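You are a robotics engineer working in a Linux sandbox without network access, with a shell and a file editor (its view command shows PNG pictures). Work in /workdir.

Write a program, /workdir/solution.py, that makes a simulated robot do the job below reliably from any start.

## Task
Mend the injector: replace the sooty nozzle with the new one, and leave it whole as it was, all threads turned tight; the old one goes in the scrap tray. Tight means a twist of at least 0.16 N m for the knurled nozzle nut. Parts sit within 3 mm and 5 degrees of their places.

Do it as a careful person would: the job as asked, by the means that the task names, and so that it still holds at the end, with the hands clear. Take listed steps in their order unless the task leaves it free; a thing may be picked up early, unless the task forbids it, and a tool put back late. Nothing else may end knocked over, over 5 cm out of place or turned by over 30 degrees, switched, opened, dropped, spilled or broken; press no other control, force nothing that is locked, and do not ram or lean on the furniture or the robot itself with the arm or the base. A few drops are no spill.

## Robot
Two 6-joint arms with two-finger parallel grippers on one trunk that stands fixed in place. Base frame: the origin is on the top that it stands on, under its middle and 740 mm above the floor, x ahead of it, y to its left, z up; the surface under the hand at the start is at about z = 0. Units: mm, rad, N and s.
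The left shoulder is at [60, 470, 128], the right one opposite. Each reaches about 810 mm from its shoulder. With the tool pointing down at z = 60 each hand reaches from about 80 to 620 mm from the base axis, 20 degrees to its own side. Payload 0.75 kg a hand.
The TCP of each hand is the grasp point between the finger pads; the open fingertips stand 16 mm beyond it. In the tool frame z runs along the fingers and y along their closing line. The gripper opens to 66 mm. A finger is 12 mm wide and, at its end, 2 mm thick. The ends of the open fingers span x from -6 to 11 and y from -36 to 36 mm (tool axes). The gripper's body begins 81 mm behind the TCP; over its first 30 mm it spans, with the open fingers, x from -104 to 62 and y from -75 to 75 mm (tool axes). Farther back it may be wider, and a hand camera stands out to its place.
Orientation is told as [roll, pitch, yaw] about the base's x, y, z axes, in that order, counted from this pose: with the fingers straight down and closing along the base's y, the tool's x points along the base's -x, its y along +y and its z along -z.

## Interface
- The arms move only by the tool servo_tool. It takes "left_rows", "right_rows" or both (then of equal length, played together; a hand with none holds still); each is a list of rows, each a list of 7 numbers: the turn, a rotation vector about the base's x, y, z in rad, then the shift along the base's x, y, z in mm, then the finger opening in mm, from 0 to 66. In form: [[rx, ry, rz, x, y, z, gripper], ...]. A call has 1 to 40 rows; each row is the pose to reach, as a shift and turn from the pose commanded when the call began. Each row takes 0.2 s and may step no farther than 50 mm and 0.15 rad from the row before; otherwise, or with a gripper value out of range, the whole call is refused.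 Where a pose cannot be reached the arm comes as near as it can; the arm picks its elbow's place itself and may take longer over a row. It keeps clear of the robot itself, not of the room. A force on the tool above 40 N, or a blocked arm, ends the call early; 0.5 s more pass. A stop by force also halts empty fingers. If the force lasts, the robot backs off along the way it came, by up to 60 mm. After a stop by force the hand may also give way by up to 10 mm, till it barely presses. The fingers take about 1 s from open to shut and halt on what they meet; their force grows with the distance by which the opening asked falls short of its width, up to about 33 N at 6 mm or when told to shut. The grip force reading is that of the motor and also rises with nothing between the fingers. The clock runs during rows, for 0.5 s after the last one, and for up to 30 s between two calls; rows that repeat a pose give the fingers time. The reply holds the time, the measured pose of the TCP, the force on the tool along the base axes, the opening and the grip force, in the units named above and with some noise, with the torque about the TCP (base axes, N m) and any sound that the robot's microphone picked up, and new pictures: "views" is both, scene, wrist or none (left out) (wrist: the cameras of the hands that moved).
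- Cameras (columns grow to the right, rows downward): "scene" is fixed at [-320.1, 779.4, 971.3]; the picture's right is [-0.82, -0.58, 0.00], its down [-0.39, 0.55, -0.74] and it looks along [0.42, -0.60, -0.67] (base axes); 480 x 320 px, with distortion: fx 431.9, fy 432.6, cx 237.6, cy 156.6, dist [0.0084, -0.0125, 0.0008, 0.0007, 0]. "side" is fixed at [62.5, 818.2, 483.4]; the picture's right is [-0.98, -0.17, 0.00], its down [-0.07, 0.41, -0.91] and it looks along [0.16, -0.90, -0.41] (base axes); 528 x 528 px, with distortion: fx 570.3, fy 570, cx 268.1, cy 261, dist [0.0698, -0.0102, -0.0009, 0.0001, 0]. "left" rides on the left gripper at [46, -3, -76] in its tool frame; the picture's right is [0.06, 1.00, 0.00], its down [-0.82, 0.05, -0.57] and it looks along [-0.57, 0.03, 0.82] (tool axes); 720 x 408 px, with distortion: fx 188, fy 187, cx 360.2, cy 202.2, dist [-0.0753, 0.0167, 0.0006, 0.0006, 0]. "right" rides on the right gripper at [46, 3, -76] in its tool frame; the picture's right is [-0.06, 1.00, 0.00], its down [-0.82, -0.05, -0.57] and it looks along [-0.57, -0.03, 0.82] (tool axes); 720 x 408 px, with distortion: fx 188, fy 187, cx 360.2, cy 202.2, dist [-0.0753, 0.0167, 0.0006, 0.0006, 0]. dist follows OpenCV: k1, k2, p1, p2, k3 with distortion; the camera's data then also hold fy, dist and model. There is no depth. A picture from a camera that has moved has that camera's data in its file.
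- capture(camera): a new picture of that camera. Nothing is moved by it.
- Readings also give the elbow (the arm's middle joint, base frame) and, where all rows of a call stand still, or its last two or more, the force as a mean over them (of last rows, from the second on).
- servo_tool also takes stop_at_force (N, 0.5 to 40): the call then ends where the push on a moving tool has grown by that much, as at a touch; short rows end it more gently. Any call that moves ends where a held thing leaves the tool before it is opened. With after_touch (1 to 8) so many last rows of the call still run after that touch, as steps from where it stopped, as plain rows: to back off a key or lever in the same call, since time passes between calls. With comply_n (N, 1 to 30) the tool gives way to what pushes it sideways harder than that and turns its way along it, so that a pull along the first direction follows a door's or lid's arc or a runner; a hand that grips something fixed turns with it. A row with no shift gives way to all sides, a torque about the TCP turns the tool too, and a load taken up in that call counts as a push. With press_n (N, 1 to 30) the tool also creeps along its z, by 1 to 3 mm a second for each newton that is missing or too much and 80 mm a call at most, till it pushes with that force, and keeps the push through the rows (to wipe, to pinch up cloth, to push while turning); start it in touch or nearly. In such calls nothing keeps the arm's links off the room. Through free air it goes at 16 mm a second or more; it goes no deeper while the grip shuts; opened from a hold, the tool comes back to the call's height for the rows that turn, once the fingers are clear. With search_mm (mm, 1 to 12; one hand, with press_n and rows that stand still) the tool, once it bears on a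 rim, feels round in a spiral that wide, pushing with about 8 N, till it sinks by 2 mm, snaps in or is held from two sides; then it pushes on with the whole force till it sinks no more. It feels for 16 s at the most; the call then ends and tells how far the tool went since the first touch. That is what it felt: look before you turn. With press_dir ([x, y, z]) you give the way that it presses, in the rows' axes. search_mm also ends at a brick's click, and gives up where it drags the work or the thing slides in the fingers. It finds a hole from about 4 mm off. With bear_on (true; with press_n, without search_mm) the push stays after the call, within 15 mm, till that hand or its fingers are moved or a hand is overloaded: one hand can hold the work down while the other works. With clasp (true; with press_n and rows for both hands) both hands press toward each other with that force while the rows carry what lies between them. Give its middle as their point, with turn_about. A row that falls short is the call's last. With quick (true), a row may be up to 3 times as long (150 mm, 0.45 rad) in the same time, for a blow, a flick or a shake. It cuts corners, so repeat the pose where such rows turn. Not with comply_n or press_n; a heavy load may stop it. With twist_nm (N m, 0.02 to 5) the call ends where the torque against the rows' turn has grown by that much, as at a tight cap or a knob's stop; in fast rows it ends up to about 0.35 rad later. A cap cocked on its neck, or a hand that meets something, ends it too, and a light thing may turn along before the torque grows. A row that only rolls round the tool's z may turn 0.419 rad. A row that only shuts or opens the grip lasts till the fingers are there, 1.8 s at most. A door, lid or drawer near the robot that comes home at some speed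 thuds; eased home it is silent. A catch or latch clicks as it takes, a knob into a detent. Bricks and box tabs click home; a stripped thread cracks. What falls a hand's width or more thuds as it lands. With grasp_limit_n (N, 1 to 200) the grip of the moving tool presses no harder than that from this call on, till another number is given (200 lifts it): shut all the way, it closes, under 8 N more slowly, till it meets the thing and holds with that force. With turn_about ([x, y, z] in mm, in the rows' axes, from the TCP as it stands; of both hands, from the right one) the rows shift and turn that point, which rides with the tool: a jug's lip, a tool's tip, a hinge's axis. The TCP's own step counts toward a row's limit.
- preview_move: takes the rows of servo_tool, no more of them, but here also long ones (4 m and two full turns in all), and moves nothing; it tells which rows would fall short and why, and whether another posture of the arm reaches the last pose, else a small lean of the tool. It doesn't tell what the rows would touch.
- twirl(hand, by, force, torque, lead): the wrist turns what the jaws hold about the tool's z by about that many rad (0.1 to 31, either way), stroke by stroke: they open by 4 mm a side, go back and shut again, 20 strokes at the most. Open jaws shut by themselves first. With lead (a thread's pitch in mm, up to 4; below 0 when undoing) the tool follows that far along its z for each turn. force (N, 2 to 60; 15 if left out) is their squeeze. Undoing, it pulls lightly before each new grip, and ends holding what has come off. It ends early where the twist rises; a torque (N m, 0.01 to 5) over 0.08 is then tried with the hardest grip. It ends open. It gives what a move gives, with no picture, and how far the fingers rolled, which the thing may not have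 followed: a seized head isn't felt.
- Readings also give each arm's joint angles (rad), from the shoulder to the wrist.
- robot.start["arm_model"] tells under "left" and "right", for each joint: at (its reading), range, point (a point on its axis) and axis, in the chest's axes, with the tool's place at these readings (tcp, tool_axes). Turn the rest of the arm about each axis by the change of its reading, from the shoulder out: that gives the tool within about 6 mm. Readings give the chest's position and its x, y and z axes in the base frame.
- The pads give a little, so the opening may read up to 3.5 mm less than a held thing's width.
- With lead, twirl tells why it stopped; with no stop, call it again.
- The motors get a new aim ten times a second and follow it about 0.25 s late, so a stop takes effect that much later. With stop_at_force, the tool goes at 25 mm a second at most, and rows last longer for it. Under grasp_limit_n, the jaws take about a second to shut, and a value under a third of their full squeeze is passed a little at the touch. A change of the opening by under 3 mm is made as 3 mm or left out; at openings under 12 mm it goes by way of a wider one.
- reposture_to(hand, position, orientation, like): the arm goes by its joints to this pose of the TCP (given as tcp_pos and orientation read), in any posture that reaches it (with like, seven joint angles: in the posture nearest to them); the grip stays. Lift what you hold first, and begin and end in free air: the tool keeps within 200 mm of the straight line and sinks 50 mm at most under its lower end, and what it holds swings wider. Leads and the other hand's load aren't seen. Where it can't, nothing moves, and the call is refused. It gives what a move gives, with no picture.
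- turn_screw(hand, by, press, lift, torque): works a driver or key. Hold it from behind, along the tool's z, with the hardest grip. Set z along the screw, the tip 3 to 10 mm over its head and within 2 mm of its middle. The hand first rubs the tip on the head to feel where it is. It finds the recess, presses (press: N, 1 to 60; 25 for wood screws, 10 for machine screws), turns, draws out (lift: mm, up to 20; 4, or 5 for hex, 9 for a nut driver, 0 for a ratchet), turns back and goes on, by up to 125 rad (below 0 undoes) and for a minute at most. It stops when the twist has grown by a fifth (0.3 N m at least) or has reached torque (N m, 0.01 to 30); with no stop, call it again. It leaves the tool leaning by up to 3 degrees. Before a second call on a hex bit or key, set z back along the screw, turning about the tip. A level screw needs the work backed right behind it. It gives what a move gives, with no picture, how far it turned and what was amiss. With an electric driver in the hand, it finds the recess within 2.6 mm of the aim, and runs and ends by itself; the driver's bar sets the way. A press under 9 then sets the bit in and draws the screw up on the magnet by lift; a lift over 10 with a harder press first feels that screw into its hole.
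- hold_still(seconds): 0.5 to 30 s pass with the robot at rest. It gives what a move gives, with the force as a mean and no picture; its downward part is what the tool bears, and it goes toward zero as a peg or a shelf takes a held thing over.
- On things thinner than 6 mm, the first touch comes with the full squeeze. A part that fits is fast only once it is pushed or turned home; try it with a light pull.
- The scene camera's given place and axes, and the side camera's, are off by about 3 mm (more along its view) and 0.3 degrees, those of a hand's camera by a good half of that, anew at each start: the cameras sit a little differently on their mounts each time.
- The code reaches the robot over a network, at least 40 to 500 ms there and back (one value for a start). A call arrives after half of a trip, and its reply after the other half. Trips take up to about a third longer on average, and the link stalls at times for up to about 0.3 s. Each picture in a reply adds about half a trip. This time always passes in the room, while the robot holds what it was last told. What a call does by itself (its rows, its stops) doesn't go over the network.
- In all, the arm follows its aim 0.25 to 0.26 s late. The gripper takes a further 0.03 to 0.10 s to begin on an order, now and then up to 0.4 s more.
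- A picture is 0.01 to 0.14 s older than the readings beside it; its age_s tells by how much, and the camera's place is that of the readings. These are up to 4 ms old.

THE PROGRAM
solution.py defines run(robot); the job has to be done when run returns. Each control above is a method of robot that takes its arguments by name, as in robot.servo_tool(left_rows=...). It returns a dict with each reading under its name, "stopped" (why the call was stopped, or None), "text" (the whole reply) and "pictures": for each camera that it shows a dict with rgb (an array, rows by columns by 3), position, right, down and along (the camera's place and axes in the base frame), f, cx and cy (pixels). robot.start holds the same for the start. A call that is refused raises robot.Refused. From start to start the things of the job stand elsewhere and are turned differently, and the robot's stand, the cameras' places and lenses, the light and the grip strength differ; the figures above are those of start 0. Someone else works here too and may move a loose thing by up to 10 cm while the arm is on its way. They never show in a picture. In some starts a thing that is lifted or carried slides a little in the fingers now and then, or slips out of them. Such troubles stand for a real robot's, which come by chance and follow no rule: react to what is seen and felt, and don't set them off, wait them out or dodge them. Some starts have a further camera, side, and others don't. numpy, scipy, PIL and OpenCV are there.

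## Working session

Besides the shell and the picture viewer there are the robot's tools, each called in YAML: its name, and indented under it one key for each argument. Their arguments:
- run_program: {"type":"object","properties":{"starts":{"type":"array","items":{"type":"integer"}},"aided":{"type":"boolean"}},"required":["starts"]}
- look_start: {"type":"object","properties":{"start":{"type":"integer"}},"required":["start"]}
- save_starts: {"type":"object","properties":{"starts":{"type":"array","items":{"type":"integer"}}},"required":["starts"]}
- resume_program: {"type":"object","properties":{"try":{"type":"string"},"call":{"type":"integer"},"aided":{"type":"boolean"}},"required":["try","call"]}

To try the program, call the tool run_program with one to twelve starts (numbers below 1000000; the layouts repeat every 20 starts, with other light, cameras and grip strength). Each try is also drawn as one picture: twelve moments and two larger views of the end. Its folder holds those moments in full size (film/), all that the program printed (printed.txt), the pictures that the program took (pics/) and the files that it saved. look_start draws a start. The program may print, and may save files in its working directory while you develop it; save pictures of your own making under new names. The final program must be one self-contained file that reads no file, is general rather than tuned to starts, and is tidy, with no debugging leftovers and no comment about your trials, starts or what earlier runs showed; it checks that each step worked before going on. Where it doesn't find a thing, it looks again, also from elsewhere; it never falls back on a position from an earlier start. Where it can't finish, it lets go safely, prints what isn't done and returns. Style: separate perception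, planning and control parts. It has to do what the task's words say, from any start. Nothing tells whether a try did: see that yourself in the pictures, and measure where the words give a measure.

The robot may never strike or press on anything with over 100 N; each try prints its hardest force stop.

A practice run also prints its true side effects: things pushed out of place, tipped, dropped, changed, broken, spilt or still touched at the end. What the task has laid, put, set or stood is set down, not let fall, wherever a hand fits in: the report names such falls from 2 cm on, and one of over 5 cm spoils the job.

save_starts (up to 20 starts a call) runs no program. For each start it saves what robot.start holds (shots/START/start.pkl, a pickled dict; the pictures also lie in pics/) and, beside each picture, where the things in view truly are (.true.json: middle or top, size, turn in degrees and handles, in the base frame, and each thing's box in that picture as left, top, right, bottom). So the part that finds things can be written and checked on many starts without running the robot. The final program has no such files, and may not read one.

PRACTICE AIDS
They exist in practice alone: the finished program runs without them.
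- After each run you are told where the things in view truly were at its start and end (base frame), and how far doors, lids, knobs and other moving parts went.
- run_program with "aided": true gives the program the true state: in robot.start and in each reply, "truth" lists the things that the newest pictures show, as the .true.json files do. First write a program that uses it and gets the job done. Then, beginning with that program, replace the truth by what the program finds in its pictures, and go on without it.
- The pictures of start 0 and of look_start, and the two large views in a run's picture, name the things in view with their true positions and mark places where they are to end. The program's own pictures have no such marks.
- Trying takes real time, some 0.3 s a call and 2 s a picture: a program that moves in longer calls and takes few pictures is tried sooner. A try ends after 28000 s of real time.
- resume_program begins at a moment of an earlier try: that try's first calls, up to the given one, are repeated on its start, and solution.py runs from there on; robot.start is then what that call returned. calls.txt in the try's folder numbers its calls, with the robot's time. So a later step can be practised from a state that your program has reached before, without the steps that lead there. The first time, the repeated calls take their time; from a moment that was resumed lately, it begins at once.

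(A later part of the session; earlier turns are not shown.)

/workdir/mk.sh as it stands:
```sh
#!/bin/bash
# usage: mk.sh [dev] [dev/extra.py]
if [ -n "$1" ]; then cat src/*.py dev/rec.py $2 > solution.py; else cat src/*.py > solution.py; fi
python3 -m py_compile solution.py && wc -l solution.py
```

```bash
cd /workdir; cat src/70*.py
```

```text
# --------------------------------------------------------------------------
# Control: one arm
# --------------------------------------------------------------------------

ROW_TIME = 0.2
MOST_ROWS = 40
OPEN = 66.0


class Trouble(Exception):
    """A step that cannot be done."""


class Stuck(Trouble):
    """A part does not come off, go on or get to its place at this try."""


class Lost(Trouble):
    """A part is not in the fingers, or not where it was expected."""

    def __init__(self, part, what):
        super().__init__(f"the {part.name} {what}")
        self.part = part


class Play:
    """How far each joint's command must lead it before it moves, learnt as it moves.

    Its state is each joint's sag, half of its play from friction, and the error
    in the commanded pose as it is kept here (a turn in the tool's axes, a shift).
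    """

    def __init__(self):
        half = np.array([2.5, 17, 6, 4, 3.5, 3]) * 1e-3
        self.state = np.r_[np.array([0, -8, -6, 0, -4, 0]) * 1e-3, half]
        self.covariance = np.diag(np.r_[np.full(6, 0.008), 0.2 * half, np.full(3, 0.003), np.full(3, 2.0)] ** 2)

    def lead(self, ways):
        return self.state[:6] + ways * self.state[6:]

    def least_lead(self):
        return np.clip(0, self.lead(-1), self.lead(1))

    def blur(self, travel):
        self.covariance += np.diag(np.r_[np.full(6, 0.0005 + 0.01 * travel), np.full(6, 0.0002), np.zeros(6)] ** 2)

    def lose_aim(self):
        self.covariance[12:], self.covariance[:, 12:] = 0, 0
        self.covariance[12:, 12:] = spread(0.012, 4)

    def learn(self, ways, leads, noise, aim, jacobian):
        """Take in the leads that were found after a free move, and return the corrected aim."""
        in_base = np.eye(6)
        in_base[:3, :3] = aim.R
        effect = np.c_[np.eye(6), np.diag(ways), -np.linalg.pinv(jacobian, 1e-5) @ in_base]
        shared = self.covariance @ effect.T
        gain = shared @ np.linalg.inv(effect @ shared + np.diag(noise ** 2))
        step = gain @ (leads - self.lead(ways))
        self.covariance -= gain @ shared.T
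        self.state += step[:12]
        self.state[6:] = np.clip(self.state[6:], 0.001, 0.04)
        return aim.nudged(in_base @ step[12:])


class Truing:
    """Where the tool truly is for given joint readings, learnt from pictures of the vise.

    Its state is an offset for each joint, a shift of the base, and a small
    local rest that fades as the hand moves away.
    """

    LOCAL = np.r_[np.ones(3) * 0.005, np.ones(3) * 0.7]

    def __init__(self, chain):
        self.chain = chain
        self.state = np.zeros(14)
        self.covariance = np.diag(np.r_[np.ones(6) * 0.03, 7, 7, self.LOCAL] ** 2)

    def _rest(self):
        return self.state[8:] + np.r_[0, 0, 0, self.state[6:8], 0]

    def pose(self, angles):
        return self.chain.place(angles + self.state[:6])[0].nudged(self._rest())

    def angles(self, pose, near):
        angles = self.chain.solve(pose.nudged(-self._rest()), near + self.state[:6])
        return None if angles is None else angles - self.state[:6]

    def fade(self, distance):
        keep = np.r_[np.ones(8), np.full(6, np.exp(-(distance + 2) / 150))]
        self.state *= keep
        self.covariance = self.covariance * np.outer(keep, keep) + np.diag(np.r_[np.zeros(8), self.LOCAL ** 2] * (1 - keep ** 2))

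    def _effect(self, angles, point):
        """How a fixed thing at this point seems to move for each part of the state."""
        tool, jacobian = self.chain.place(angles + self.state[:6])
        carry = np.eye(6)
        carry[3:, :3] = -skew(point - tool.p)
        return -carry @ np.c_[jacobian, np.eye(6)[:, 3:5], np.eye(6)]

    def doubt(self, angles, point):
        """The covariance of where a fixed thing at this point seems to be."""
        effect = self._effect(angles, point)
        return effect @ self.covariance @ effect.T

    def level(self, angles, seen):
        """The pose on the table that explains best why a thing that stands there seems to be at this pose."""
        flat, free = stood(seen), spread([0, 0, 1], [300, 300, 0])
        return flat.nudged(free @ np.linalg.solve(free + self.doubt(angles, seen.p), flat.motion_to(seen)))

    def learn(self, angles, known, fit, doubt):
        """Take in the fit of a thing whose pose is known, made with this doubt."""
        gain = self.covariance @ self._effect(angles, known.p).T @ np.linalg.inv(doubt)
        self.state += gain @ known.motion_to(fit.pose)
        self.covariance -= gain @ (doubt - fit.covariance) @ gain.T


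class Arm:
    """One arm with its gripper and camera. Poses are true ones, not the motors' readings."""

    def __init__(self, robot, hand):
        self.robot, self.hand = robot, hand
        self.chain = Chain(robot.start, hand)
        self.truing, self.play = Truing(self.chain), Play()
        self.reading, self.grip, self.trued = None, OPEN, False
        self.load = None
        self.hold = self.first_hold = None  # the load's pose in the tool frame, now and when it was gripped
        self._take(robot.start)
        self.lose_aim()
        self.mount = self.reading.inverse() @ View.given_pose(robot.start["pictures"][hand])
        self.mount_doubt = spread(0.004, 2.5)
        self.true_mount(self.view_of(robot.start["pictures"][hand]))

    def _take(self, reply):
        self.reply = reply
        reading = Pose(Rotation.from_euler("xyz", reply[self.hand + "_orientation"]).as_matrix() @ TOOL_DOWN,
                       reply[self.hand + "_tcp_pos"])
        if self.reading is not None:
            self.truing.fade(np.linalg.norm(self.reading.motion_to(reading) * LEVER))
        coarse = np.array(reply[self.hand + "_joint angles"], float)[JOINTS] * self.chain.signs
        fine = self.chain.solve(reading, coarse)
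        self.reading, self.angles = reading, coarse if fine is None else fine
        self.gap = reply[self.hand + "_finger_gap"]
        return reply

    @property
    def pose(self):
        return self.truing.pose(self.angles)

    @property
    def load_pose(self):
        return self.pose @ self.hold

    @property
    def grip_angle(self):
        """The angle between the fingers and the load's axis."""
        return float(np.arctan2(-self.hold.axis[0], -self.hold.axis[2]))

    def placing(self, goal, axes):
        """The tool's pose, with about these axes, that brings its load to the goal."""
        axes = turn_between(axes @ self.hold.axis, goal.axis) @ axes
        return Pose(axes, goal.p - axes @ self.hold.p)

    def _leads(self):
        aimed = self.chain.solve(self.aim, self.angles)
        return self.play.lead(np.zeros(6)) if aimed is None else aimed - self.angles

    def _send(self, aims, **options):
        for first in range(0, len(aims), MOST_ROWS):
            batch = aims[first:first + MOST_ROWS]
            rows = [[*map(float, self.aim.motion_to(aim)), float(self.grip)] for aim in batch]
            reply = self._take(self.robot.servo_tool(**{self.hand + "_rows": rows}, **options))
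            self.aim = batch[-1]
            if reply["stopped"]:
                self.lose_aim()
                break
        if self.load is not None and self.gap < self.load.width - 5:
            part, self.load.pose, self.load = self.load, self.load_pose, None
            raise Lost(part, "is not in the fingers")
        return reply

    def lose_aim(self):
        """A call that is stopped leaves the measured pose as the commanded one."""
        self.aim = self.chain.place(self.angles + self.play.least_lead())[0]
        self.play.lose_aim()

    def _learn(self, ways, noise, travel):
        self.play.blur(travel)
        self.aim = self.play.learn(ways, self._leads(), noise, self.aim, self.chain.place(self.angles)[1])

    def _drive(self, path, learn=True):
        """Run through these joint angles, one a row, taking up the play of each joint that turns round."""
        start = angles = self.angles
        leads, ways, aims = self._leads(), np.zeros(6), []
        for k, goal in enumerate(path):
            ahead = path[min(k + 2, len(path) - 1)] - angles
            moving = np.abs(ahead) > 0.0007
            ways = np.where(moving, np.sign(ahead), ways)
            leads = np.where(moving, self.play.lead(ways), leads)
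            if k == 0 and len(path) > 1:
                aims.append(self.chain.place(angles + leads)[0])
            angles = np.where(moving, goal, angles)
            aims.append(self.chain.place(angles + leads)[0])
        reply = self._send(split_rows(self.aim, aims) + aims[-1:])
        if learn and not reply["stopped"]:
            self._learn(ways, np.where(ways, 0.0025, 1), np.abs(self.angles - start)[:5].max())
        return not reply["stopped"]

    def _angles_for(self, pose, near):
        angles = self.truing.angles(pose, near)
        if angles is None:
            raise Trouble(f"the {self.hand} hand cannot reach {np.round(pose.p)}")
        return angles

    def move(self, target, speed=100.0):
        """Go straight to the pose."""
        start = self.pose
        motion = start.motion_to(target)
        path = [self.angles]
        for share in easing(motion, speed):
            path.append(self._angles_for(start.nudged(share * motion), path[-1]))
        if not self._drive(path[1:]):
            raise Stuck(f"the {self.hand} hand met something")

    def swing(self, target, speed):
        """Go to the pose with all joints moving evenly."""
        posture = self.chain.posture(target)
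        goal = self._angles_for(target, self.angles if posture is None else posture)
        motion = self.pose.motion_to(target)
        motion[:3] = UP * np.abs(goal - self.angles).max()
        if not self._drive([self.angles + share * (goal - self.angles) for share in easing(motion, speed)]):
            raise Stuck(f"the {self.hand} hand met something")

    def travel(self, target, room, opening=None):
        """Go to the pose over whatever stands in the way; the fingers take the opening once they are up."""
        gap = max(self.gap, opening or 0)
        load = [] if self.load is None else [self.hold.apply(part_points(self.load))]
        points = np.concatenate([tip_points(gap), body_points(gap), *load])
        route = plan_route(self.chain, self.chain.solve(self.pose, self.angles), target, points, room)
        if route is None:
            raise Stuck(f"the {self.hand} hand has no way to {np.round(target.p)}")
        if route[0].p[2] > self.pose.p[2] + 3:
            self.move(route[0])
        self.grip = opening or self.grip
        self.swing(route[1], 110 if load else 160)
        if route[1].p[2] > target.p[2] + 1:
            self.move(target)

    def _miss(self, target, point):
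        """How far a point that rides with the tool is from its place at the target, with the joints' effect on it."""
        pose, jacobian = self.pose, self.chain.place(self.angles + self.truing.state[:6])[1]
        jacobian[3:] -= skew(pose.R @ point) @ jacobian[:3]
        return np.r_[pose.motion_to(target)[:3], target.apply(point) - pose.apply(point)], jacobian

    def _correct(self, miss, jacobian, weights, learn=True):
        """One small step against the miss. What is too fine for the large joints is left to the wrist."""
        miss, jacobian = miss * weights, jacobian * weights[:, None]
        step = np.linalg.lstsq(jacobian, miss, rcond=None)[0]
        used = np.abs(step) > [0.0012, 0.004, 0.004, 0.004, 0, 0.01]
        step[:] = 0
        step[used] = np.linalg.lstsq(jacobian[:, used], miss, rcond=None)[0]
        self._drive([self.angles + step], learn)

    def settle(self, target, point=(0, 0, PAD_Z), tolerance=0.7, height_weight=0.35):
        """Correct the pose till the point is within the tolerance of its place."""
        weights = np.array([40, 40, 10, 1, 1, height_weight])
        for _ in range(10):
            miss, jacobian = self._miss(target, point)
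            if np.linalg.norm(miss * weights) < tolerance:
                break
            self._correct(miss, jacobian, weights)

    def slide(self, target, point, step, slack=0.0):
        """Go up or down to the pose in steps that keep the point in line.

        False if something stops the hand; within the slack of the end it gives way sooner.
        """
        weights, stalls = np.array([60, 60, 10, 1, 1, 1]), 0
        way = np.sign(self._miss(target, point)[0][5])
        for _ in range(60):
            miss, jacobian = self._miss(target, point)
            left = way * miss[5]
            if left < 1:
                return True
            miss[5] = way * (min(step, left + 1) if stalls == 0 else 3 + 2.5 * (stalls - 1))
            self._correct(miss, jacobian, weights, learn=False)
            stalls = stalls + 1 if left - way * self._miss(target, point)[0][5] < 0.6 else 0
            if stalls == (2 if left < slack else 4):
                break
        return False

    def roll(self, angle, rise=0.0, rate=0.4, learn=False, **options):
        """Turn the wrist by the angle with the other joints at ease. False if the call was stopped."""
        raised = self._angles_for(self.pose.shifted(UP * rise), self.angles)
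        start = self.angles + self.play.lead(np.zeros(6))
        change = raised - self.angles + np.eye(6)[5] * angle
        count = int(abs(angle) / rate) + 1
        aims = [self.chain.place(start + change * k / count)[0] for k in range(count + 1)]
        reply = self._send(split_rows(self.aim, aims[:1]) + aims[1:] + aims[-1:], **options)
        if learn and not reply["stopped"]:
            self._learn(np.eye(6)[5] * np.sign(angle), self.play.state[6:], 0)
        return not reply["stopped"]

    def wring(self, angle):
        """Command the wrist further round by the angle. Returns the torque on the tool, anticlockwise from above."""
        reply = self._send([self.aim.nudged(np.r_[-self.aim.axis * angle, 0, 0, 0])])
        return float(-self.reading.axis @ reply[self.hand + "_torque"])

    def mean_twist(self):
        return float(np.mean([self.wring(0) for _ in range(3)]))

        self.grip = min(opening, OPEN)
        self._send([self.aim] * 2)

    def grasp(self, part):
        """Shut the fingers on the part, which they draw to their middle."""
        hold = self.pose.inverse() @ part.pose
        axes = turn_between(hold.axis, hold.axis * [1, 0, 1]) @ hold.R
        self.hold = self.first_hold = Pose(axes, hold.apply(UP * part.grip_height) * [1, 0, 1] - axes[:, 2] * part.grip_height)
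        self.load = part
        self.set_grip(0)

    def let_go(self, opening):
        self.roll(0)
        self.load = None
        self.set_grip(opening)

    def look(self):
        return self.view_of(self.robot.capture(camera=self.hand)["pictures"][self.hand])

    def view_of(self, picture):
        view = View(picture, self.pose @ self.mount)
        mask_fingers(view, self.pose, self.gap)
        return view

    def true_mount(self, view):
        """Learn how the camera sits on the hand from where the empty fingers show."""
        own = copy.copy(view)
        own.pose, own.free, own.blockers = self.mount, np.ones_like(view.free), []
        fit = search(own, fingers(self.gap), Pose(), self.mount_doubt, 2)
        if fit.support > 0.5:
            self.mount = fit.pose.inverse() @ self.mount
            self.mount_doubt = fit.covariance + spread(0.0002, 0.03)
            view.pose = self.pose @ self.mount

    def true_on(self, view, model, known):
        """Learn where the hand truly is from a thing of known pose, and move the view there."""
        doubt = self.truing.doubt(self.angles, known.p)
        fit = search(view, model, known, doubt)
        if fit.support < 0.5 or fit.count < 40:
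            return False
        self.truing.learn(self.angles, known, fit, doubt)
        view.pose = self.pose @ self.mount
        return True

    def true_hold(self, view):
        """Learn how the load lies in the fingers, where it can slide and tip between the pads."""
        part, pose = self.load, self.pose
        expected = pose @ self.first_hold
        along, closing = expected.axis, pose.R[:, 1]
        tipping = np.r_[closing, np.cross(closing, -along * part.grip_height)]
        modes = np.array([0.03 * tipping, 3.0 * np.r_[0, 0, 0, along], 0.8 * np.r_[0, 0, 0, np.cross(closing, along)]])
        fit = search(view, part.model, expected, modes.T @ modes + spread(0.008, 0.3))
        if fit.support > 0.3:
            self.hold = pose.inverse() @ fit.pose
        part.pose = self.load_pose
        return fit.support > 0.3


def easing(motion, speed):
    """The shares of a motion, one a row, that ease in and out at this speed."""
    length = max(np.linalg.norm(motion[3:]), 250 * np.linalg.norm(motion[:3]))
    count = int(1.25 * length / (speed * ROW_TIME)) + 1
    steps = np.arange(1, count + 1) / count
    return steps - np.sin(2 * np.pi * steps) / (8 * np.pi)


def split_rows(start, aims):
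    """The aims with others put between them where a step would be too long for a row."""
    rows = []
    for aim in aims:
        motion = start.motion_to(aim)
        count = int(max(np.linalg.norm(motion[:3]) / 0.145, np.linalg.norm(motion[3:]) / 48)) + 1
        rows += [start.nudged(motion * k / count) for k in range(1, count + 1)]
        start = aim
    return rows
```

```bash
cd /workdir; cat src/75*.py src/80*.py; cat dev/rec.py
```

```text
# --------------------------------------------------------------------------
# Control: looking round
# --------------------------------------------------------------------------

VIEW_LEANS = np.radians([0, -18, 18, 34])
VIEW_POINTS = np.array([(230.0, 0.0), (220.0, 170.0), (220.0, -170.0)])
PARKING = np.array([250.0, 400.0, 320.0])


class Crew:
    """The two arms and the cameras. One arm works at a time while the other waits aside."""

    def __init__(self, robot, bench):
        self.robot, self.bench = robot, bench
        self.arms = [Arm(robot, hand) for hand in ("left", "right")]
        self.parked = []
        self.room_cameras = {name: None for name in ("scene", "side") if name in robot.start["pictures"]}

    def nearest(self, point):
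        return min(self.arms, key=lambda arm: np.linalg.norm(point[:2] - arm.chain.shoulder[:2]))

    def park(self, arm):
        if arm not in self.parked:
            place = PARKING * [1, np.sign(arm.chain.shoulder[1]), 1]
            arm.travel(Pose(TOOL_DOWN, place), self.bench.room())
            self.parked.append(arm)

    def clear_for(self, arm):
        self.park(*(other for other in self.arms if other is not arm))
        self.parked = [other for other in self.parked if other is not arm]

    def call(self, arm):
        """Make this arm the working one, and have it learn where it truly is."""
        self.clear_for(arm)
        if not arm.trued:
            self.overview(arm, self.bench.vise.p)
            arm.trued = True

    def vise_model(self, view):
        """The model to true a view on; the view is told what else stands in the way."""
        bench = self.bench
        view.blockers = [] if bench.whole else bench.blockers(but=VISE)
        return VISE + STACK if bench.whole else VISE

    def look(self, arm):
        """A view from the hand, with the hand trued on the vise and its load found in the fingers."""
        bench, view = self.bench, arm.look()
        if arm.load is not None:
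            arm.load.pose = arm.load_pose
        elif arm.gap > OPEN - 3:
            arm.true_mount(view)
        arm.true_on(view, self.vise_model(view), bench.vise)
        if arm.load is not None:
            view.blockers = bench.blockers(but=arm.load.model)
            arm.true_hold(view)
        view.blockers = bench.blockers()
        return view

    def room_view(self, name, pictures=None):
        """A view from a camera in the room, which is trued on the vise when that first shows."""
        view = View((pictures or self.robot.capture(camera=name)["pictures"])[name], self.room_cameras[name])
        if self.room_cameras[name] is None and self.bench.vise is not None:
            fit = search(view, self.vise_model(view), self.bench.vise, spread([0.005, 0.005, 0.015], 8))
            if fit.support > 0.6:
                self.room_cameras[name] = view.pose = self.bench.vise @ fit.pose.inverse() @ view.pose
        view.blockers = self.bench.blockers()
        return view

    def room_views(self, pictures=None):
        return [self.room_view(name, pictures) for name in self.room_cameras]

    def overview(self, arm, point):
        """Views of all round the point from high above."""
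        views = []
        for lean in VIEW_LEANS:
            arm.travel(plan_view(arm.chain, point, lean), self.bench.room(), OPEN)
            views.append(self.look(arm))
        return views

    def rounds(self, arm, point):
        """Sets of views for a search: with this arm round the point first, then from elsewhere."""
        for arm, centre in [(arm, point)] + [(self.nearest(centre), centre) for centre in VIEW_POINTS]:
            self.call(arm)
            yield self.overview(arm, centre) + self.room_views()

    def vise_sightings(self):
        """Fits of the vise to the first pictures, best first, and then to new ones from elsewhere."""
        pictures = self.robot.start["pictures"]
        views = self.room_views(pictures) + [arm.view_of(pictures[arm.hand]) for arm in self.arms]
        yield from sorted(filter(None, map(find_vise, views)), key=lambda fit: -fit.merit)
        for centre in VIEW_POINTS:
            arm = self.nearest(centre)
            self.clear_for(arm)
            arm.travel(plan_view(arm.chain, centre - [50, 0], 0).shifted(UP * 10), self.bench.room())
            yield from filter(None, map(find_vise, [arm.look(), *self.room_views()]))

    def find_vise(self):
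        """Find the vise, and fix its place from close by with the hand that is to work at it."""
        for sighting in self.vise_sightings():
            arm = self.nearest(sighting.pose.p)
            self.clear_for(arm)
            arm.travel(plan_view(arm.chain, sighting.pose.p - [20, 0, 0], 0), self.bench.room())
            view = arm.look()
            arm.true_mount(view)
            doubt = arm.truing.doubt(arm.angles, sighting.pose.p) + spread([0.01, 0.01, 0.03], [8, 8, 1])
            fit = fit_vise(view, stood(sighting.pose), doubt, 4)
            if fit.support > 0.6 and fit.count > 100:
                self.bench.vise = arm.truing.level(arm.angles, fit.pose)
                self.arms.sort(key=lambda other: other is not arm)
                return
        raise Trouble("the injector was not found")

    def survey(self):
        """Find the injector, the tray, the free room and the new nozzle."""
        bench = self.bench
        self.find_vise()
        bench.assume_whole()
        arm = self.arms[0]
        above = [self.room_view("scene", self.robot.start["pictures"])] + self.overview(arm, bench.vise.p)
        arm.trued = True
        around = self.room_views()
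        self.find_tray(itertools.chain([above + around], self.rounds(arm, bench.vise.p)))
        for view in above + around:
            view.blockers = bench.blockers()
        bench.bare, bench.covered = chart_table(above + around[:1])
        self.find(bench.new, itertools.chain([above[1:] + around], self.rounds(arm, bench.vise.p)))

    def find_tray(self, rounds):
        for views in rounds:
            for view in views:
                view.blockers = self.bench.blockers(but=TRAY)
            fits = list(filter(None, map(find_tray, views)))
            if fits:
                self.bench.tray = stood(max(fits, key=lambda fit: fit.merit).pose)
                return
        raise Trouble("the scrap tray was not found")

    def follow_tray(self, view):
        """Bring the tray's pose up to date from this view. Returns how far it has moved."""
        before = self.bench.tray
        view.blockers = self.bench.blockers(but=TRAY)
        fit = fit_tray(view, before, 4)
        if fit is None:
            self.find_tray([[view] + self.room_views()])
        else:
            self.bench.tray = stood(fit.pose)
        return np.linalg.norm(self.bench.tray.p - before.p)

    def hover(self, part, pose):
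        """A close view of the place of this pose, or None if no hand gets there."""
        plan = plan_hover(self.arms, self.bench, part, pose)
        if plan is None:
            return None
        arm, target = plan
        self.call(arm)
        arm.travel(target, self.bench.room(), OPEN)
        return self.look(arm)

    def find(self, part, rounds):
        """Search the table for the part, and make sure of it from close by."""
        bench, tried = self.bench, []
        for views in rounds:
            for sighting in sight_part(views, part, bench.covered, bench.floor)[:4]:
                point = part.middle(sighting.pose)
                point[2] = bench.floor(point)
                if sum(np.linalg.norm(point - other) < 15 for other in tried) < 2:
                    tried.append(point)
                    view = self.hover(part, part.resting(point))
                    part.pose = view and identify(view, part, point)
                    if part.pose is not None:
                        return
        raise Trouble(f"the {part.name} was not found")

    def spot(self, view, part, shift):
        """Find the part close to where it is thought to be. Lost is raised if it is not there."""
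        view.blockers = self.bench.blockers(but=part.model)
        fit = search(view, part.model, part.pose, part.doubt(part.pose, shift, 0.02 * shift))
        if fit.support < 0.38:
            raise Lost(part, "is not in its place")
        part.pose = settled(part, fit.pose)

    def visit(self, part):
        view = self.hover(part, part.pose)
        if view is not None:
            self.spot(view, part, 1.5)

    def recover(self, part):
        """Find a lost part: back on the injector if it was lost there, or else on the table."""
        bench, last, part.pose = self.bench, part.pose, None
        if np.linalg.norm((last.p - bench.vise.p)[:2]) < 15:
            part.pose = bench.seat(part)
            try:
                return self.visit(part)
            except Lost:
                part.pose = None
        working = next(arm for arm in self.arms if arm not in self.parked)
        self.find(part, self.rounds(working, last.p))


# --------------------------------------------------------------------------
# Control: the job
# --------------------------------------------------------------------------

TRIES = 5
MOST_STEPS, MOST_MISHAPS = 50, 14
STROKE = 5.4
FREE_TURNS = THREAD_TURNS - 0.25
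LEAD = THREAD_PITCH / (2 * np.pi)
TIGHT = 0.22  # beyond the wrist's own friction


class Job:
    """The steps of the repair. What has to be done next follows from where the parts were last seen."""

    def __init__(self, robot):
        self.bench = Bench()
        self.crew = Crew(robot, self.bench)
        self.undone = self.tight = self.inspected = False

    def steps_left(self):
        bench = self.bench
        stack = bench.stack() if bench.vise else []
        opened = bench.vise is not None and bench.sooty not in stack
        scrapped = opened and bench.sooty.pose is not None and bench.in_tray(bench.sooty.middle(bench.sooty.pose))
        steps = [("find the things", bench.bare.any(), self.crew.survey),
                 ("take the sleeve off", opened or bench.vise and bench.sleeve not in stack,
                  lambda: self.put_aside(bench.sleeve)),
                 ("take the nut off", opened or bench.vise and bench.nut not in stack, self.take_nut_off),
                 ("put the sooty nozzle in the scrap tray", scrapped, self.scrap),
                 *((f"put the {part.name} on", opened and part in stack, lambda part=part: self.put_on(part))
                   for part in (bench.spacer, bench.new, bench.nut)),
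                 ("turn the nut tight", self.tight, self.screw_nut),
                 ("put the sleeve on", opened and bench.sleeve in stack, lambda: self.put_on(bench.sleeve)),
                 ("check the work", self.inspected, self.inspect)]
        return [(name, action) for name, done, action in steps if not done]

    def work(self):
        mishap, mishaps = None, 0
        for _ in range(MOST_STEPS):
            try:
                if mishap is not None:
                    self.put_right(mishap)
                mishap, steps = None, self.steps_left()
                if not steps:
                    return
                steps[0][1]()
            except (Lost, Stuck) as trouble:
                mishap, mishaps = trouble, mishaps + 1
                if mishaps > MOST_MISHAPS:
                    raise
        raise Trouble("the work does not get on")

    def put_right(self, mishap):
        """Empty the hands, find what is lost, and see that the injector is as it was."""
        self.empty_hands()
        if isinstance(mishap, Lost):
            self.crew.recover(mishap.part)
        for part in self.bench.stack()[-1:]:
            self.crew.visit(part)

    def empty_hands(self):
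        for arm in self.crew.arms:
            if arm.load is not None:
                self.set_down(arm)
            elif arm.grip == 0:
                arm.set_grip(30)

    def set_down(self, arm):
        """Stand or lay the load on the table wherever that can be done."""
        part = arm.load
        if self.bench.on_injector(arm.load_pose):
            self.lift(arm)
        for rest in rest_sites(self.bench, part):
            for goal in (rest.pose, *part.lying(rest.pose.p, 8)):
                if Site(self.bench, part, goal).stance(arm.chain, arm.grip_angle)[1] is not None:
                    return self.place(arm, goal)
        raise Trouble(f"there is no room for the {part.name}")

    def pick(self, arm, part, axes):
        bench, crew = self.bench, self.crew

        def grasp(rise=0.0):
            square = turn_between(axes[:, 1], axes[:, 1] - part.pose.axis * (axes[:, 1] @ part.pose.axis))
            return grasp_pose(part, part.pose, square @ axes).shifted(UP * rise)

        crew.call(arm)
        arm.travel(grasp(bench.clearing(part, part.pose)), bench.room(), part.opening)
        crew.spot(crew.look(arm), part, 4)
        arm.move(grasp(10), 50)
        crew.spot(crew.look(arm), part, 1.5)
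        arm.slide(grasp(), (0, 0, PAD_Z), 6, 3)
        arm.settle(grasp())
        crew.spot(crew.look(arm), part, 1.0)
        arm.grasp(part)
        bench.whole = False
        self.lift(arm)
        crew.look(arm)

    def lift(self, arm):
        part, pose = arm.load, arm.load_pose
        clear = arm.pose.shifted(UP * self.bench.clearing(part, pose))
        if not self.bench.on_injector(pose):
            arm.move(clear, 50)
        elif not arm.slide(clear, arm.hold.p, 9):
            self.release(arm)
            raise Stuck(f"the {part.name} does not come off")

    def release(self, arm):
        part = arm.load
        part.pose = settled(part, arm.load_pose)
        arm.let_go(part.opening)
        arm.move(arm.pose.shifted(UP * max(part.height - part.grip_height + 22, 34)), 50)

    def bring(self, arm, goal, rise):
        """Carry the load to this height over the goal. Returns the tool's axes there."""
        part = arm.load
        axes = Site(self.bench, part, goal).stance(arm.chain, arm.grip_angle, leeway=0.12)[1]
        if axes is None:
            raise Stuck(f"the {part.name} cannot be brought to its place")
        arm.travel(arm.placing(goal.shifted(UP * rise), axes), self.bench.room(but=part))
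        return axes

    def place(self, arm, goal):
        bench, crew, part = self.bench, self.crew, arm.load
        fine, scrapping = bench.on_injector(goal), bench.in_tray(goal.p)
        rises = [height - goal.p[2] for height in part.stations] if fine else [32, 9]
        axes = self.bring(arm, goal, rises[0])
        for attempt in range(TRIES):
            for rise in rises:
                arm.move(arm.placing(goal.shifted(UP * rise), axes), 30)
                view, tray = crew.look(arm), bench.tray
                if scrapping and crew.follow_tray(view) > 15:
                    return self.place(arm, goal.shifted(bench.tray.p - tray.p))
                arm.settle(arm.placing(goal.shifted(UP * rise), axes), arm.hold.p, 0.7 if fine else 2.0)
            arm.slide(arm.placing(goal.shifted(UP * -3), axes), arm.hold.p, 6, 4.5)
            crew.look(arm)
            if part.middle(arm.load_pose)[2] < part.middle(goal)[2] + (2.5 if fine else 5):
                self.release(arm)
                part.pose = part.pose.shifted(UP * (goal.p[2] - part.pose.p[2]))
                return crew.spot(crew.look(arm), part, 1.5)
            rises = rises[-1:]
        raise Stuck(f"the {part.name} does not go into its place")

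    def carry(self, part, plan):
        if plan is None:
            raise Trouble(f"no hand can carry the {part.name}")
        self.pick(plan.arm, part, plan.axes)
        self.place(plan.arm, plan.goal)

    def put_aside(self, part):
        self.carry(part, plan_aside(self.crew.arms[0], self.bench, part))

    def scrap(self):
        bench, part = self.bench, self.bench.sooty
        floor = bench.tray.apply(UP * TRAY_FLOOR)
        goals = [part.resting(floor)] + ([] if part.pose.axis[2] > 0.7 else part.lying(floor, 8))
        self.carry(part, plan_step(self.crew.arms, bench, part, goals))
        self.crew.visit(bench.spacer)

    def put_on(self, part):
        self.carry(part, plan_step(self.crew.arms, self.bench, part, [self.bench.seat(part)]))

    def inspect(self):
        self.inspected = True

    def over_nut(self, yaw):
        return grasp_pose(self.bench.nut, self.bench.nut.pose, tool_axes(yaw))

    def reach_nut(self):
        """Set the open fingers round the nut, with the wrist's axis along the injector's."""
        bench, arm = self.bench, self.crew.arms[0]
        self.crew.call(arm)
        target = self.over_nut(arm.chain.bearing(bench.vise.p))
        arm.travel(Pose(target.R, [*target.p[:2], 175]), bench.room(), bench.nut.opening)
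        self.crew.look(arm)
        arm.move(target, 50)
        return arm

    def grip_nut(self, arm, way):
        """Wind the wrist back against the way of the turn and take the nut."""
        arm.roll(-way * STROKE / 2 - arm.angles[5], learn=True)
        self.crew.look(arm)
        arm.settle(self.over_nut(yaw_of(arm.pose)))
        arm.grasp(self.bench.nut)

    def follow_nut(self, angle):
        bench = self.bench
        height = bench.nut.pose.p[2] + angle * LEAD
        bench.nut.pose = bench.vise.shifted(UP * np.clip(height, NUT_HOME, bench.nut.seat))

    def take_nut_off(self):
        nut = self.bench.nut
        turns = 1.0 if self.undone else THREAD_TURNS + 0.25
        if True:
            arm = self.reach_nut()
            for _ in range(int(np.ceil(2 * np.pi * turns / STROKE))):
                self.grip_nut(arm, 1)
                arm.roll(STROKE, STROKE * LEAD)
                self.follow_nut(STROKE)
                arm.let_go(nut.width + 13)
        self.undone = True
        self.put_aside(nut)

    def screw_nut(self):
        arm, nut = self.reach_nut(), self.bench.nut
        friction = self.run_nut_down(arm)
        for _ in range(2 * THREAD_TURNS):
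            self.grip_nut(arm, -1)
            tight = self.tighten(arm, friction)
            arm.let_go(nut.width + 13)
            if tight:
                arm.move(arm.pose.shifted(UP * 45), 50)
                self.crew.spot(self.crew.look(arm), nut, 0.5)
                self.tight = True
                return
        raise Trouble("the nut does not get tight")

    def run_nut_down(self, arm):
        """Turn the nut briskly to just short of its seat. Returns the twist that the free wrist needs."""
        nut, twists = self.bench.nut, []
        count = int(np.ceil(2 * np.pi * FREE_TURNS / STROKE))
        angle = 2 * np.pi * FREE_TURNS / count
        for stroke in range(count):
            self.grip_nut(arm, -1)
            if stroke == 0:
                arm.slide(arm.pose.shifted(UP * -2), arm.hold.p, 2)
            arm.roll(-0.15)
            free = arm.roll(0.15 - angle, -angle * LEAD, 0.3, twist_nm=0.12)
            self.follow_nut(arm.angles[5] - STROKE / 2)
            twists += [arm.mean_twist()] if free else []
            arm.let_go(nut.width + 13)
            if not free:
                break
        return max(twists, default=0.1)

    def tighten(self, arm, friction):
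        """Turn in small steps till the twist is at the mark. False if a new grip is needed first."""
        start, twist = arm.pose.p, 0.0
        while twist < TIGHT and arm.angles[5] > -STROKE / 2 and np.linalg.norm((arm.pose.p - start)[:2]) < 2.5:
            twist = arm.wring(-0.04 if twist > 0.06 else -0.15) - friction
            if twist > 0.06:
                twist = arm.mean_twist() - friction
        self.follow_nut(arm.angles[5] - STROKE / 2)
        return twist >= TIGHT

    def withdraw(self):
        for arm in self.crew.arms:
            self.crew.park(arm)


def run(robot):
    job = Job(robot)
    try:
        job.work()
        print("The injector is mended.")
    except (Trouble, robot.Refused) as trouble:
        print(f"Stopped: {trouble}. Not done: " + "; ".join(name for name, _ in job.steps_left()) + ".")
    job.withdraw()


import pickle as _pickle, time as _time, traceback as _tb
np.set_printoptions(precision=1,suppress=True,linewidth=200)
LOG=[]; _S=dict(t=0,truth=None,calls=0,pics=0,job=None,depth=0)
_F=open('trace.txt','w')
def _p(*a): print('%5.0f c%-3d'%(_S['t'],_S['calls']),' '*_S['depth'],*a,file=_F,flush=True)
_NAMES={'sooty nozzle':'sooty nozzle','new nozzle':'new nozzle','nut':'knurled nozzle nut','sleeve':'copper sealing sleeve','spacer':'spacer'}
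def _truth(name):
    for t in _S['truth'] or []:
        if _NAMES.get(name,name) in t['name'] and 'centre' in t: return t
class _Robot:
    def __init__(s,r): s.r=r; s.start=r.start; s.Refused=r.Refused; _S['truth']=r.start.get('truth')
    def __getattr__(s,k):
        def f(*a,**kw):
            r=getattr(s.r,k)(*a,**kw); _S['calls']+=1; _S['t']=r.get('time_s',_S['t'])
            if k=='capture':
                _S['truth']=r.pop('truth',None); pic=r['pictures'][kw['camera']]; pic['_n']=(_S['calls'],kw['camera']); _S['pics']+=1
            if r.get('stopped'): _p('STOP',r['stopped'])
            for l in r.get('text','').split('\n'):
                if any(w in l for w in ('sound','thud','crack','click','short','heard')): _p('TEXT',l[:200])
            return r
        return f
_vi=View.__init__
def _init(s,picture,pose=None):
    _vi(s,picture,pose); s.n=picture.get('_n',(0,'scene' if s.rgb.shape[1]==480 else 'side' if s.rgb.shape[1]==528 else 'hand')); s.tool=None; s.meta={k:v for k,v in picture.items() if k!='rgb'}
View.__init__=_init
_mf=mask_fingers
def mask_fingers(view,tool,gap): view.tool=((view.pose.inverse()@tool).R,(view.pose.inverse()@tool).p,gap); _mf(view,tool,gap)
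def _mname(m):
    if m is VISE: return 'vise'
    if m is TRAY: return 'tray'
    if m is TRAY_HULL: return 'hull'
    for q in _S['job'].bench.parts if _S['job'] else []:
        if q.model is m: return q.name
    return 'fingers' if isinstance(m.shapes[0],Wire) else 'whole'
_search=search
def search(view,model,expected,covariance,tries=3,**kw):
    f=_search(view,model,expected,covariance,tries,**kw); n=_mname(model); T=lambda p:(p.R,p.p); who=_tb.extract_stack(limit=2)[0].name
    t=_truth(n)
    LOG.append(dict(n=view.n,meta=view.meta,cam=T(view.pose),tool=view.tool,blockers=[(_mname(m),T(p)) for m,p in view.blockers],model=n,expected=T(expected),cov=covariance,fit=T(f.pose),support=f.support,count=f.count,merit=f.merit,who=who,truth=_S['truth']))
    m=expected.motion_to(f.pose); s=''
    if t is not None and who in('spot','true_hold','identify'):
        q=[q for q in _S['job'].bench.parts if q.name==n][0]
        s='foot %s err %s tilt %.1f/%d'%(f.pose.p,f.pose.apply(UP*q.height/2)-t['centre']-_S['off'],np.degrees(angle_between(f.pose.axis,UP)),t['tilt'])
    elif who in('spot','true_hold','identify'): s='foot %s tilt %.1f'%(f.pose.p,np.degrees(angle_between(f.pose.axis,UP)))
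    if who not in('fit_resting','<genexpr>') and n!='fingers': _p('#%d'%(len(LOG)-1),who,n,'sup %.2f n %d d'%(f.support,f.count),m[3:],np.degrees(m[:3]),s)
    return f
_S['off']=np.zeros(3)
def _short(a):
    if isinstance(a,Arm): return a.hand
    if isinstance(a,Part): return a.name
    if isinstance(a,Pose): return str(a.p)
    if isinstance(a,(float,int)): return '%.2f'%a
    if isinstance(a,Plan): return 'cost %.0f %s lean %.0f goal %s %s'%(a.cost,a.arm.hand,np.degrees(np.arcsin(-a.axes[2,0])),a.goal.p,a.goal.axis)
    if isinstance(a,Exception): return str(a)
    if isinstance(a,(tuple,)): return '('+' '.join(map(_short,a))+')'
    if isinstance(a,(bool,type(None),str)): return str(a)
    return ''
def _wrap(cls,name,after=None,enter=True):
    f=getattr(cls,name)
    def g(s,*a,**k):
        if enter: _p('>',name,*map(_short,a)); _S['depth']+=1
        c=_S['calls']
        try: r=f(s,*a,**k)
        except Exception as e:
            if not getattr(e,'told',0): e.told=1; _p('!!',name,repr(e)); print('%.0f'%_S['t'],name,repr(e))
            raise
        finally: _S['depth']-=enter
        if after: _p('<',name,'%d calls'%(_S['calls']-c),_short(r),after(s,a,r))
        return r
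    setattr(cls,name,g)
def _fix(s,a,r):
    t=None
    for x in s.robot.start.get('truth') or []:
        if x['name']=='knurled nozzle nut': t=x
    if t: _S['off']=(s.bench.vise.p-t['centre'])*[1,1,0]
    return s.bench.vise.p,'yaw %.1f'%np.degrees(rotvec(s.bench.vise.R)[2]),'off',_S['off']
def _arm(s,a,r):
    e=''
    if a and isinstance(a[0],Pose):
        m=s._miss(a[0],np.array(a[1],float) if len(a)>1 and np.ndim(a[1]) else np.zeros(3))[0]; e='miss %s %s'%(m[3:],np.degrees(m[:3]))
    return 'p %s q6 %.2f %s F %s gap %.1f'%(s.pose.p,s.angles[5],e,s.reply[s.hand+'_force'],s.gap)
for n in ('pick','place','carry','release','take_nut_off','screw_nut','reach_nut','tighten','run_nut_down','withdraw','put_right','lift','set_down','bring'):
    if hasattr(Job,n): _wrap(Job,n)
for n in ('survey','overview','hover','recover'): _wrap(Crew,n)
_wrap(Crew,'find_vise',_fix); _wrap(Crew,'find',lambda s,a,r:(a[0].pose.p,a[0].pose.axis,_truth(a[0].name) and _truth(a[0].name)['centre'])); _wrap(Crew,'find_tray',lambda s,a,r:s.bench.tray.p-_S['off'])
for n in ('travel','settle','slide','roll','grasp'): _wrap(Arm,n,_arm,False)
_wrap(Arm,'mean_twist',lambda s,a,r:'q6 %.3f p %s'%(s.angles[5],s.pose.p),False); _wrap(Crew,'follow_tray',lambda s,a,r:(s.bench.tray.p-_S['off'],_truth('scrap tray') and _truth('scrap tray')['centre']),False)
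_ji=Job.__init__
def _jinit(s,robot): _ji(s,robot); _S['job']=s
Job.__init__=_jinit
_run=run
def run(robot):
    t0=_time.process_time()
    try: _run(_Robot(robot))
    except Exception: print(_tb.format_exc()[-900:])
    finally:
        b=_S['job'].bench; np.savez_compressed('chart.npz',bare=b.bare,covered=b.covered); _pickle.dump(LOG,open('log.pkl','wb')); print('time %.0f calls %d pics %d cpu %.0f'%(_S['t'],_S['calls'],_S['pics'],_time.process_time()-t0))
```

```bash
cd /workdir; ./mk.sh dev; cat dev/t4.py; cat dev/lg.py
```

```text
2078 solution.py
from t3 import *
import time
class A_:
    def __init__(s,st,h): s.chain=Chain(st,h); s.hand=h
st=pickle.load(open('/workdir/shots/0/start.pkl','rb'))
def bench_of(r):
    L=logof(r); vs,vise=survey_views(L); n=[e for e in L if e['who']=='true_on'][3]['n'][0]
    vs+=[View(picture(L[0]['dir']+'/pics/000_scene.png')),View(picture(files(L[0]['dir'])[n+1]))]
    b=Bench(); b.vise=vise; b.assume_whole()
    for v in vs: v.blockers=b.blockers()
    fs=[find_tray(v) for v in vs]; print(r,[(f.pose.p[:2].round(),round(f.support,2),round(f.merit)) if f else None for f in fs]); b.tray=stood(max(filter(None,fs),key=lambda f:f.merit).pose)
    for v in vs: v.blockers=b.blockers()
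    b.bare,b.covered=chart_table(vs)
    return L,b,vs
if __name__=='__main__':
  ims=[]
  for r in sys.argv[1:]:
    L,b,vs=bench_of(r); t=time.time()
    for f in sight_part(vs[:4]+vs[5:],b.new,b.covered,b.floor): print('  new',b.new.middle(f.pose),f.pose.axis,round(f.support,2),f.count)
    print(time.time()-t)
    im=np.zeros((*b.bare.shape,3),np.uint8); im[b.bare]=(80,140,190); im[b.covered]=(255,255,255); ims.append(im[::-1,::-1])
    arms=[A_(st,h) for h in (('left','right') if b.vise.p[1]>0 else ('right','left'))]
    t=time.time(); p=plan_aside(arms[0],b,b.sleeve); print('aside',p.cost,p.goal.p,time.time()-t)
    b.sleeve.pose=p.goal; rng=np.random.default_rng(0); s=''
    for k in range(8):
        while True:
            q=np.r_[rng.uniform([20,-300],[420,300]),0]
            if b.bare[cells(q)] and b.room(but=b.nut).layers[2][cells(q)]<0: break
        b.nut.pose=b.nut.resting(q,np.pi/2,rng.uniform(0,6.3)); t=time.time(); p=plan_step(arms,b,b.nut,[b.seat(b.nut)])
        s+=' | %s '%q[:2].round()+('none' if p is None else '%.0f %s %.0f %s'%(p.cost,p.arm.hand[0],np.degrees(np.arcsin(-p.axes[2,0])),'up' if p.goal.axis[2]>.5 else 'lie'))+' %.0fs'%(time.time()-t)
    print(s)
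  sheet(ims,4)
import sys,pickle,glob,numpy as np,cv2; sys.path.insert(0,'/workdir/dev')
from lib import *
ns=load(); globals().update(ns)
np.set_printoptions(precision=2,suppress=True,linewidth=200)
PARTS={p.name:p for p in make_parts()}
def rundir(run):
    g=sorted(glob.glob(f'/workdir/runs/*{run}')); return g[-1]
def logof(run):
    d=rundir(run); L=pickle.load(open(d+'/log.pkl','rb'))
    for e in L: e['dir']=d
    return L
def model(n,gap=66):
    return {'vise':VISE,'tray':TRAY,'hull':TRAY_HULL,'whole':VISE+STACK}.get(n) or (fingers(gap) if n=='fingers' else PARTS[n].model)
import functools,json
@functools.lru_cache(None)
def files(d):
    caps=[int(l.split()[0]) for l in open(d+'/calls.txt') if 'capture' in l]
    fs=sorted((f for f in glob.glob(d+'/pics/*.png') if not f.split('/')[-1].startswith('000_')),key=lambda f:int(f.split('/')[-1].split('_')[0]))
    return dict(zip(caps,fs))
def picture(f):
    m=json.load(open(f[:-4]+'.json')); m['rgb']=cv2.imread(f)[...,::-1].copy(); return m
def rgb(e):
    n,c=e['n']
    if c=='hand': c=min(('left','right'),key=lambda h:np.abs(np.array(json.load(open(e['dir']+'/pics/000_%s.json'%h))['position'])-e['meta']['position']).sum())
    f=files(e['dir'])[n] if n else e['dir']+'/pics/000_%s.png'%c
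    return cv2.imread(f)[...,::-1].copy()
def view(e):
    v=View(dict(e['meta'],rgb=rgb(e)),Pose(*e['cam']))
    if e['tool'] and e['model']!='fingers': mask_fingers(v,v.pose@Pose(*e['tool'][:2]),e['tool'][2])
    v.blockers=[(model(n),Pose(*p)) for n,p in e['blockers']]
    return v
def show(v): return np.clip(v.image[::-1,::-1,::-1]*255,0,255).astype(np.uint8)
if __name__=='__main__':
    # lg.py RUN i,j,k [cols] [size]: fit overlays; prefix f for the full picture, e to add the expected pose, r for raw
    L=logof(sys.argv[1]); ims=[]; labels=[]; size=int(sys.argv[4]) if len(sys.argv)>4 else 320
    for k in sys.argv[2].split(','):
        e=L[int(k.lstrip('fer'))]; v=view(e); m=model(e['model'],e['tool'][2] if e['tool'] else 66)
        if k[0]=='f':
            im=np.clip(v.image[...,::-1]*255,0,255).astype(np.uint8)
            for u in Trace(v,m,Pose(*e['fit'])).pixels: im[int(round(u[1])),int(round(u[0]))]=(0,255,0)
            ims.append(cv2.resize(im[::-1,::-1],(720,408)))
        else: ims.append(overlay(ns,v,[(m,Pose(*e['fit']))]+([(m,Pose(*e['expected']))] if k[0]=='e' else []),size,dots=k[0]!='r'))
        labels.append('%s %s %.2f'%(k,e['model'],e['support']))
    sheet(ims,int(sys.argv[3]) if len(sys.argv)>3 else 4,labels=labels)
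```

run_program:
  starts: [0,2]
  aided: true

```text
start 0: the program ran to its end; ended at 600 s after 412 calls; force stops 0; side effects: none; picture: runs/020_start0/film.png
truly, at the start (base frame, mm): new nozzle middle [330.0, -35.0, 27.0], turned -24.0 degrees; copper sealing sleeve middle [275.0, 50.0, 127.0], turned -90.0 degrees; knurled nozzle nut middle [275.0, 50.0, 97.0], turned -90.0 degrees; sooty nozzle middle [275.0, 50.0, 121.0], turned -90.0 degrees; scrap top [203.0, 234.0, 4.0], turned -89.0 degrees; scrap tray middle [203.0, 234.0, 13.0], turned -89.0 degrees; leaflet middle [566.0, -75.0, 133.0], turned -100.0 degrees; pump vane middle [290.0, 593.0, 16.0], turned -90.0 degrees; drive gear middle [370.0, 614.0, 29.0], turned -90.0 degrees
truly, at the end (base frame, mm): new nozzle middle [275.0, 50.0, 121.0], turned 111.0 degrees; copper sealing sleeve middle [274.0, 50.0, 127.0], turned -90.0 degrees; knurled nozzle nut middle [275.0, 50.0, 97.0], turned 2.0 degrees; sooty nozzle middle [203.0, 231.0, 31.0], turned -60.0 degrees; scrap top [203.0, 233.0, 4.0], turned -89.0 degrees; pump vane middle [290.0, 593.0, 16.0], turned -90.0 degrees; scrap tray middle [203.0, 233.0, 13.0], turned -89.0 degrees; drive gear middle [370.0, 614.0, 29.0], turned -90.0 degrees; vane rack middle [290.0, 650.0, 6.0], turned -90.0 degrees; shaft rack middle [370.0, 650.0, 13.0], turned -90.0 degrees; pump rotor middle [370.0, 686.0, 26.0], turned -90.0 degrees
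The injector is mended.
time 600 calls 412 pics 76 cpu 39

start 2: the program ran to its end; ended at 774 s after 441 calls; force stops 0; side effects: none; picture: runs/020_start2/film.png
truly, at the start (base frame, mm): new nozzle middle [318.0, -87.0, 27.0], turned 16.0 degrees; copper sealing sleeve middle [175.0, -50.0, 127.0], turned -90.0 degrees; knurled nozzle nut middle [175.0, -50.0, 97.0], turned -90.0 degrees; sooty nozzle middle [175.0, -50.0, 121.0], turned -90.0 degrees; scrap top [202.0, 125.0, 4.0], turned -51.0 degrees; scrap tray middle [202.0, 125.0, 13.0], turned -51.0 degrees; leaflet middle [484.0, -45.0, 133.0], turned -94.0 degrees
truly, at the end (base frame, mm): nozzle spacer middle [175.0, -50.0, 90.0], turned -90.0 degrees; new nozzle middle [175.0, -50.0, 121.0], turned -79.0 degrees; copper sealing sleeve middle [175.0, -49.0, 127.0], turned -23.0 degrees; knurled nozzle nut middle [175.0, -50.0, 97.0], turned -45.0 degrees; sooty nozzle middle [205.0, 123.0, 31.0], turned -138.0 degrees; scrap top [202.0, 125.0, 4.0], turned -51.0 degrees; drive gear middle [270.0, 514.0, 29.0], turned -90.0 degrees; shaft rack middle [270.0, 550.0, 13.0], turned -90.0 degrees; scrap tray middle [202.0, 125.0, 13.0], turned -51.0 degrees
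The injector is mended.
time 774 calls 441 pics 78 cpu 43
```

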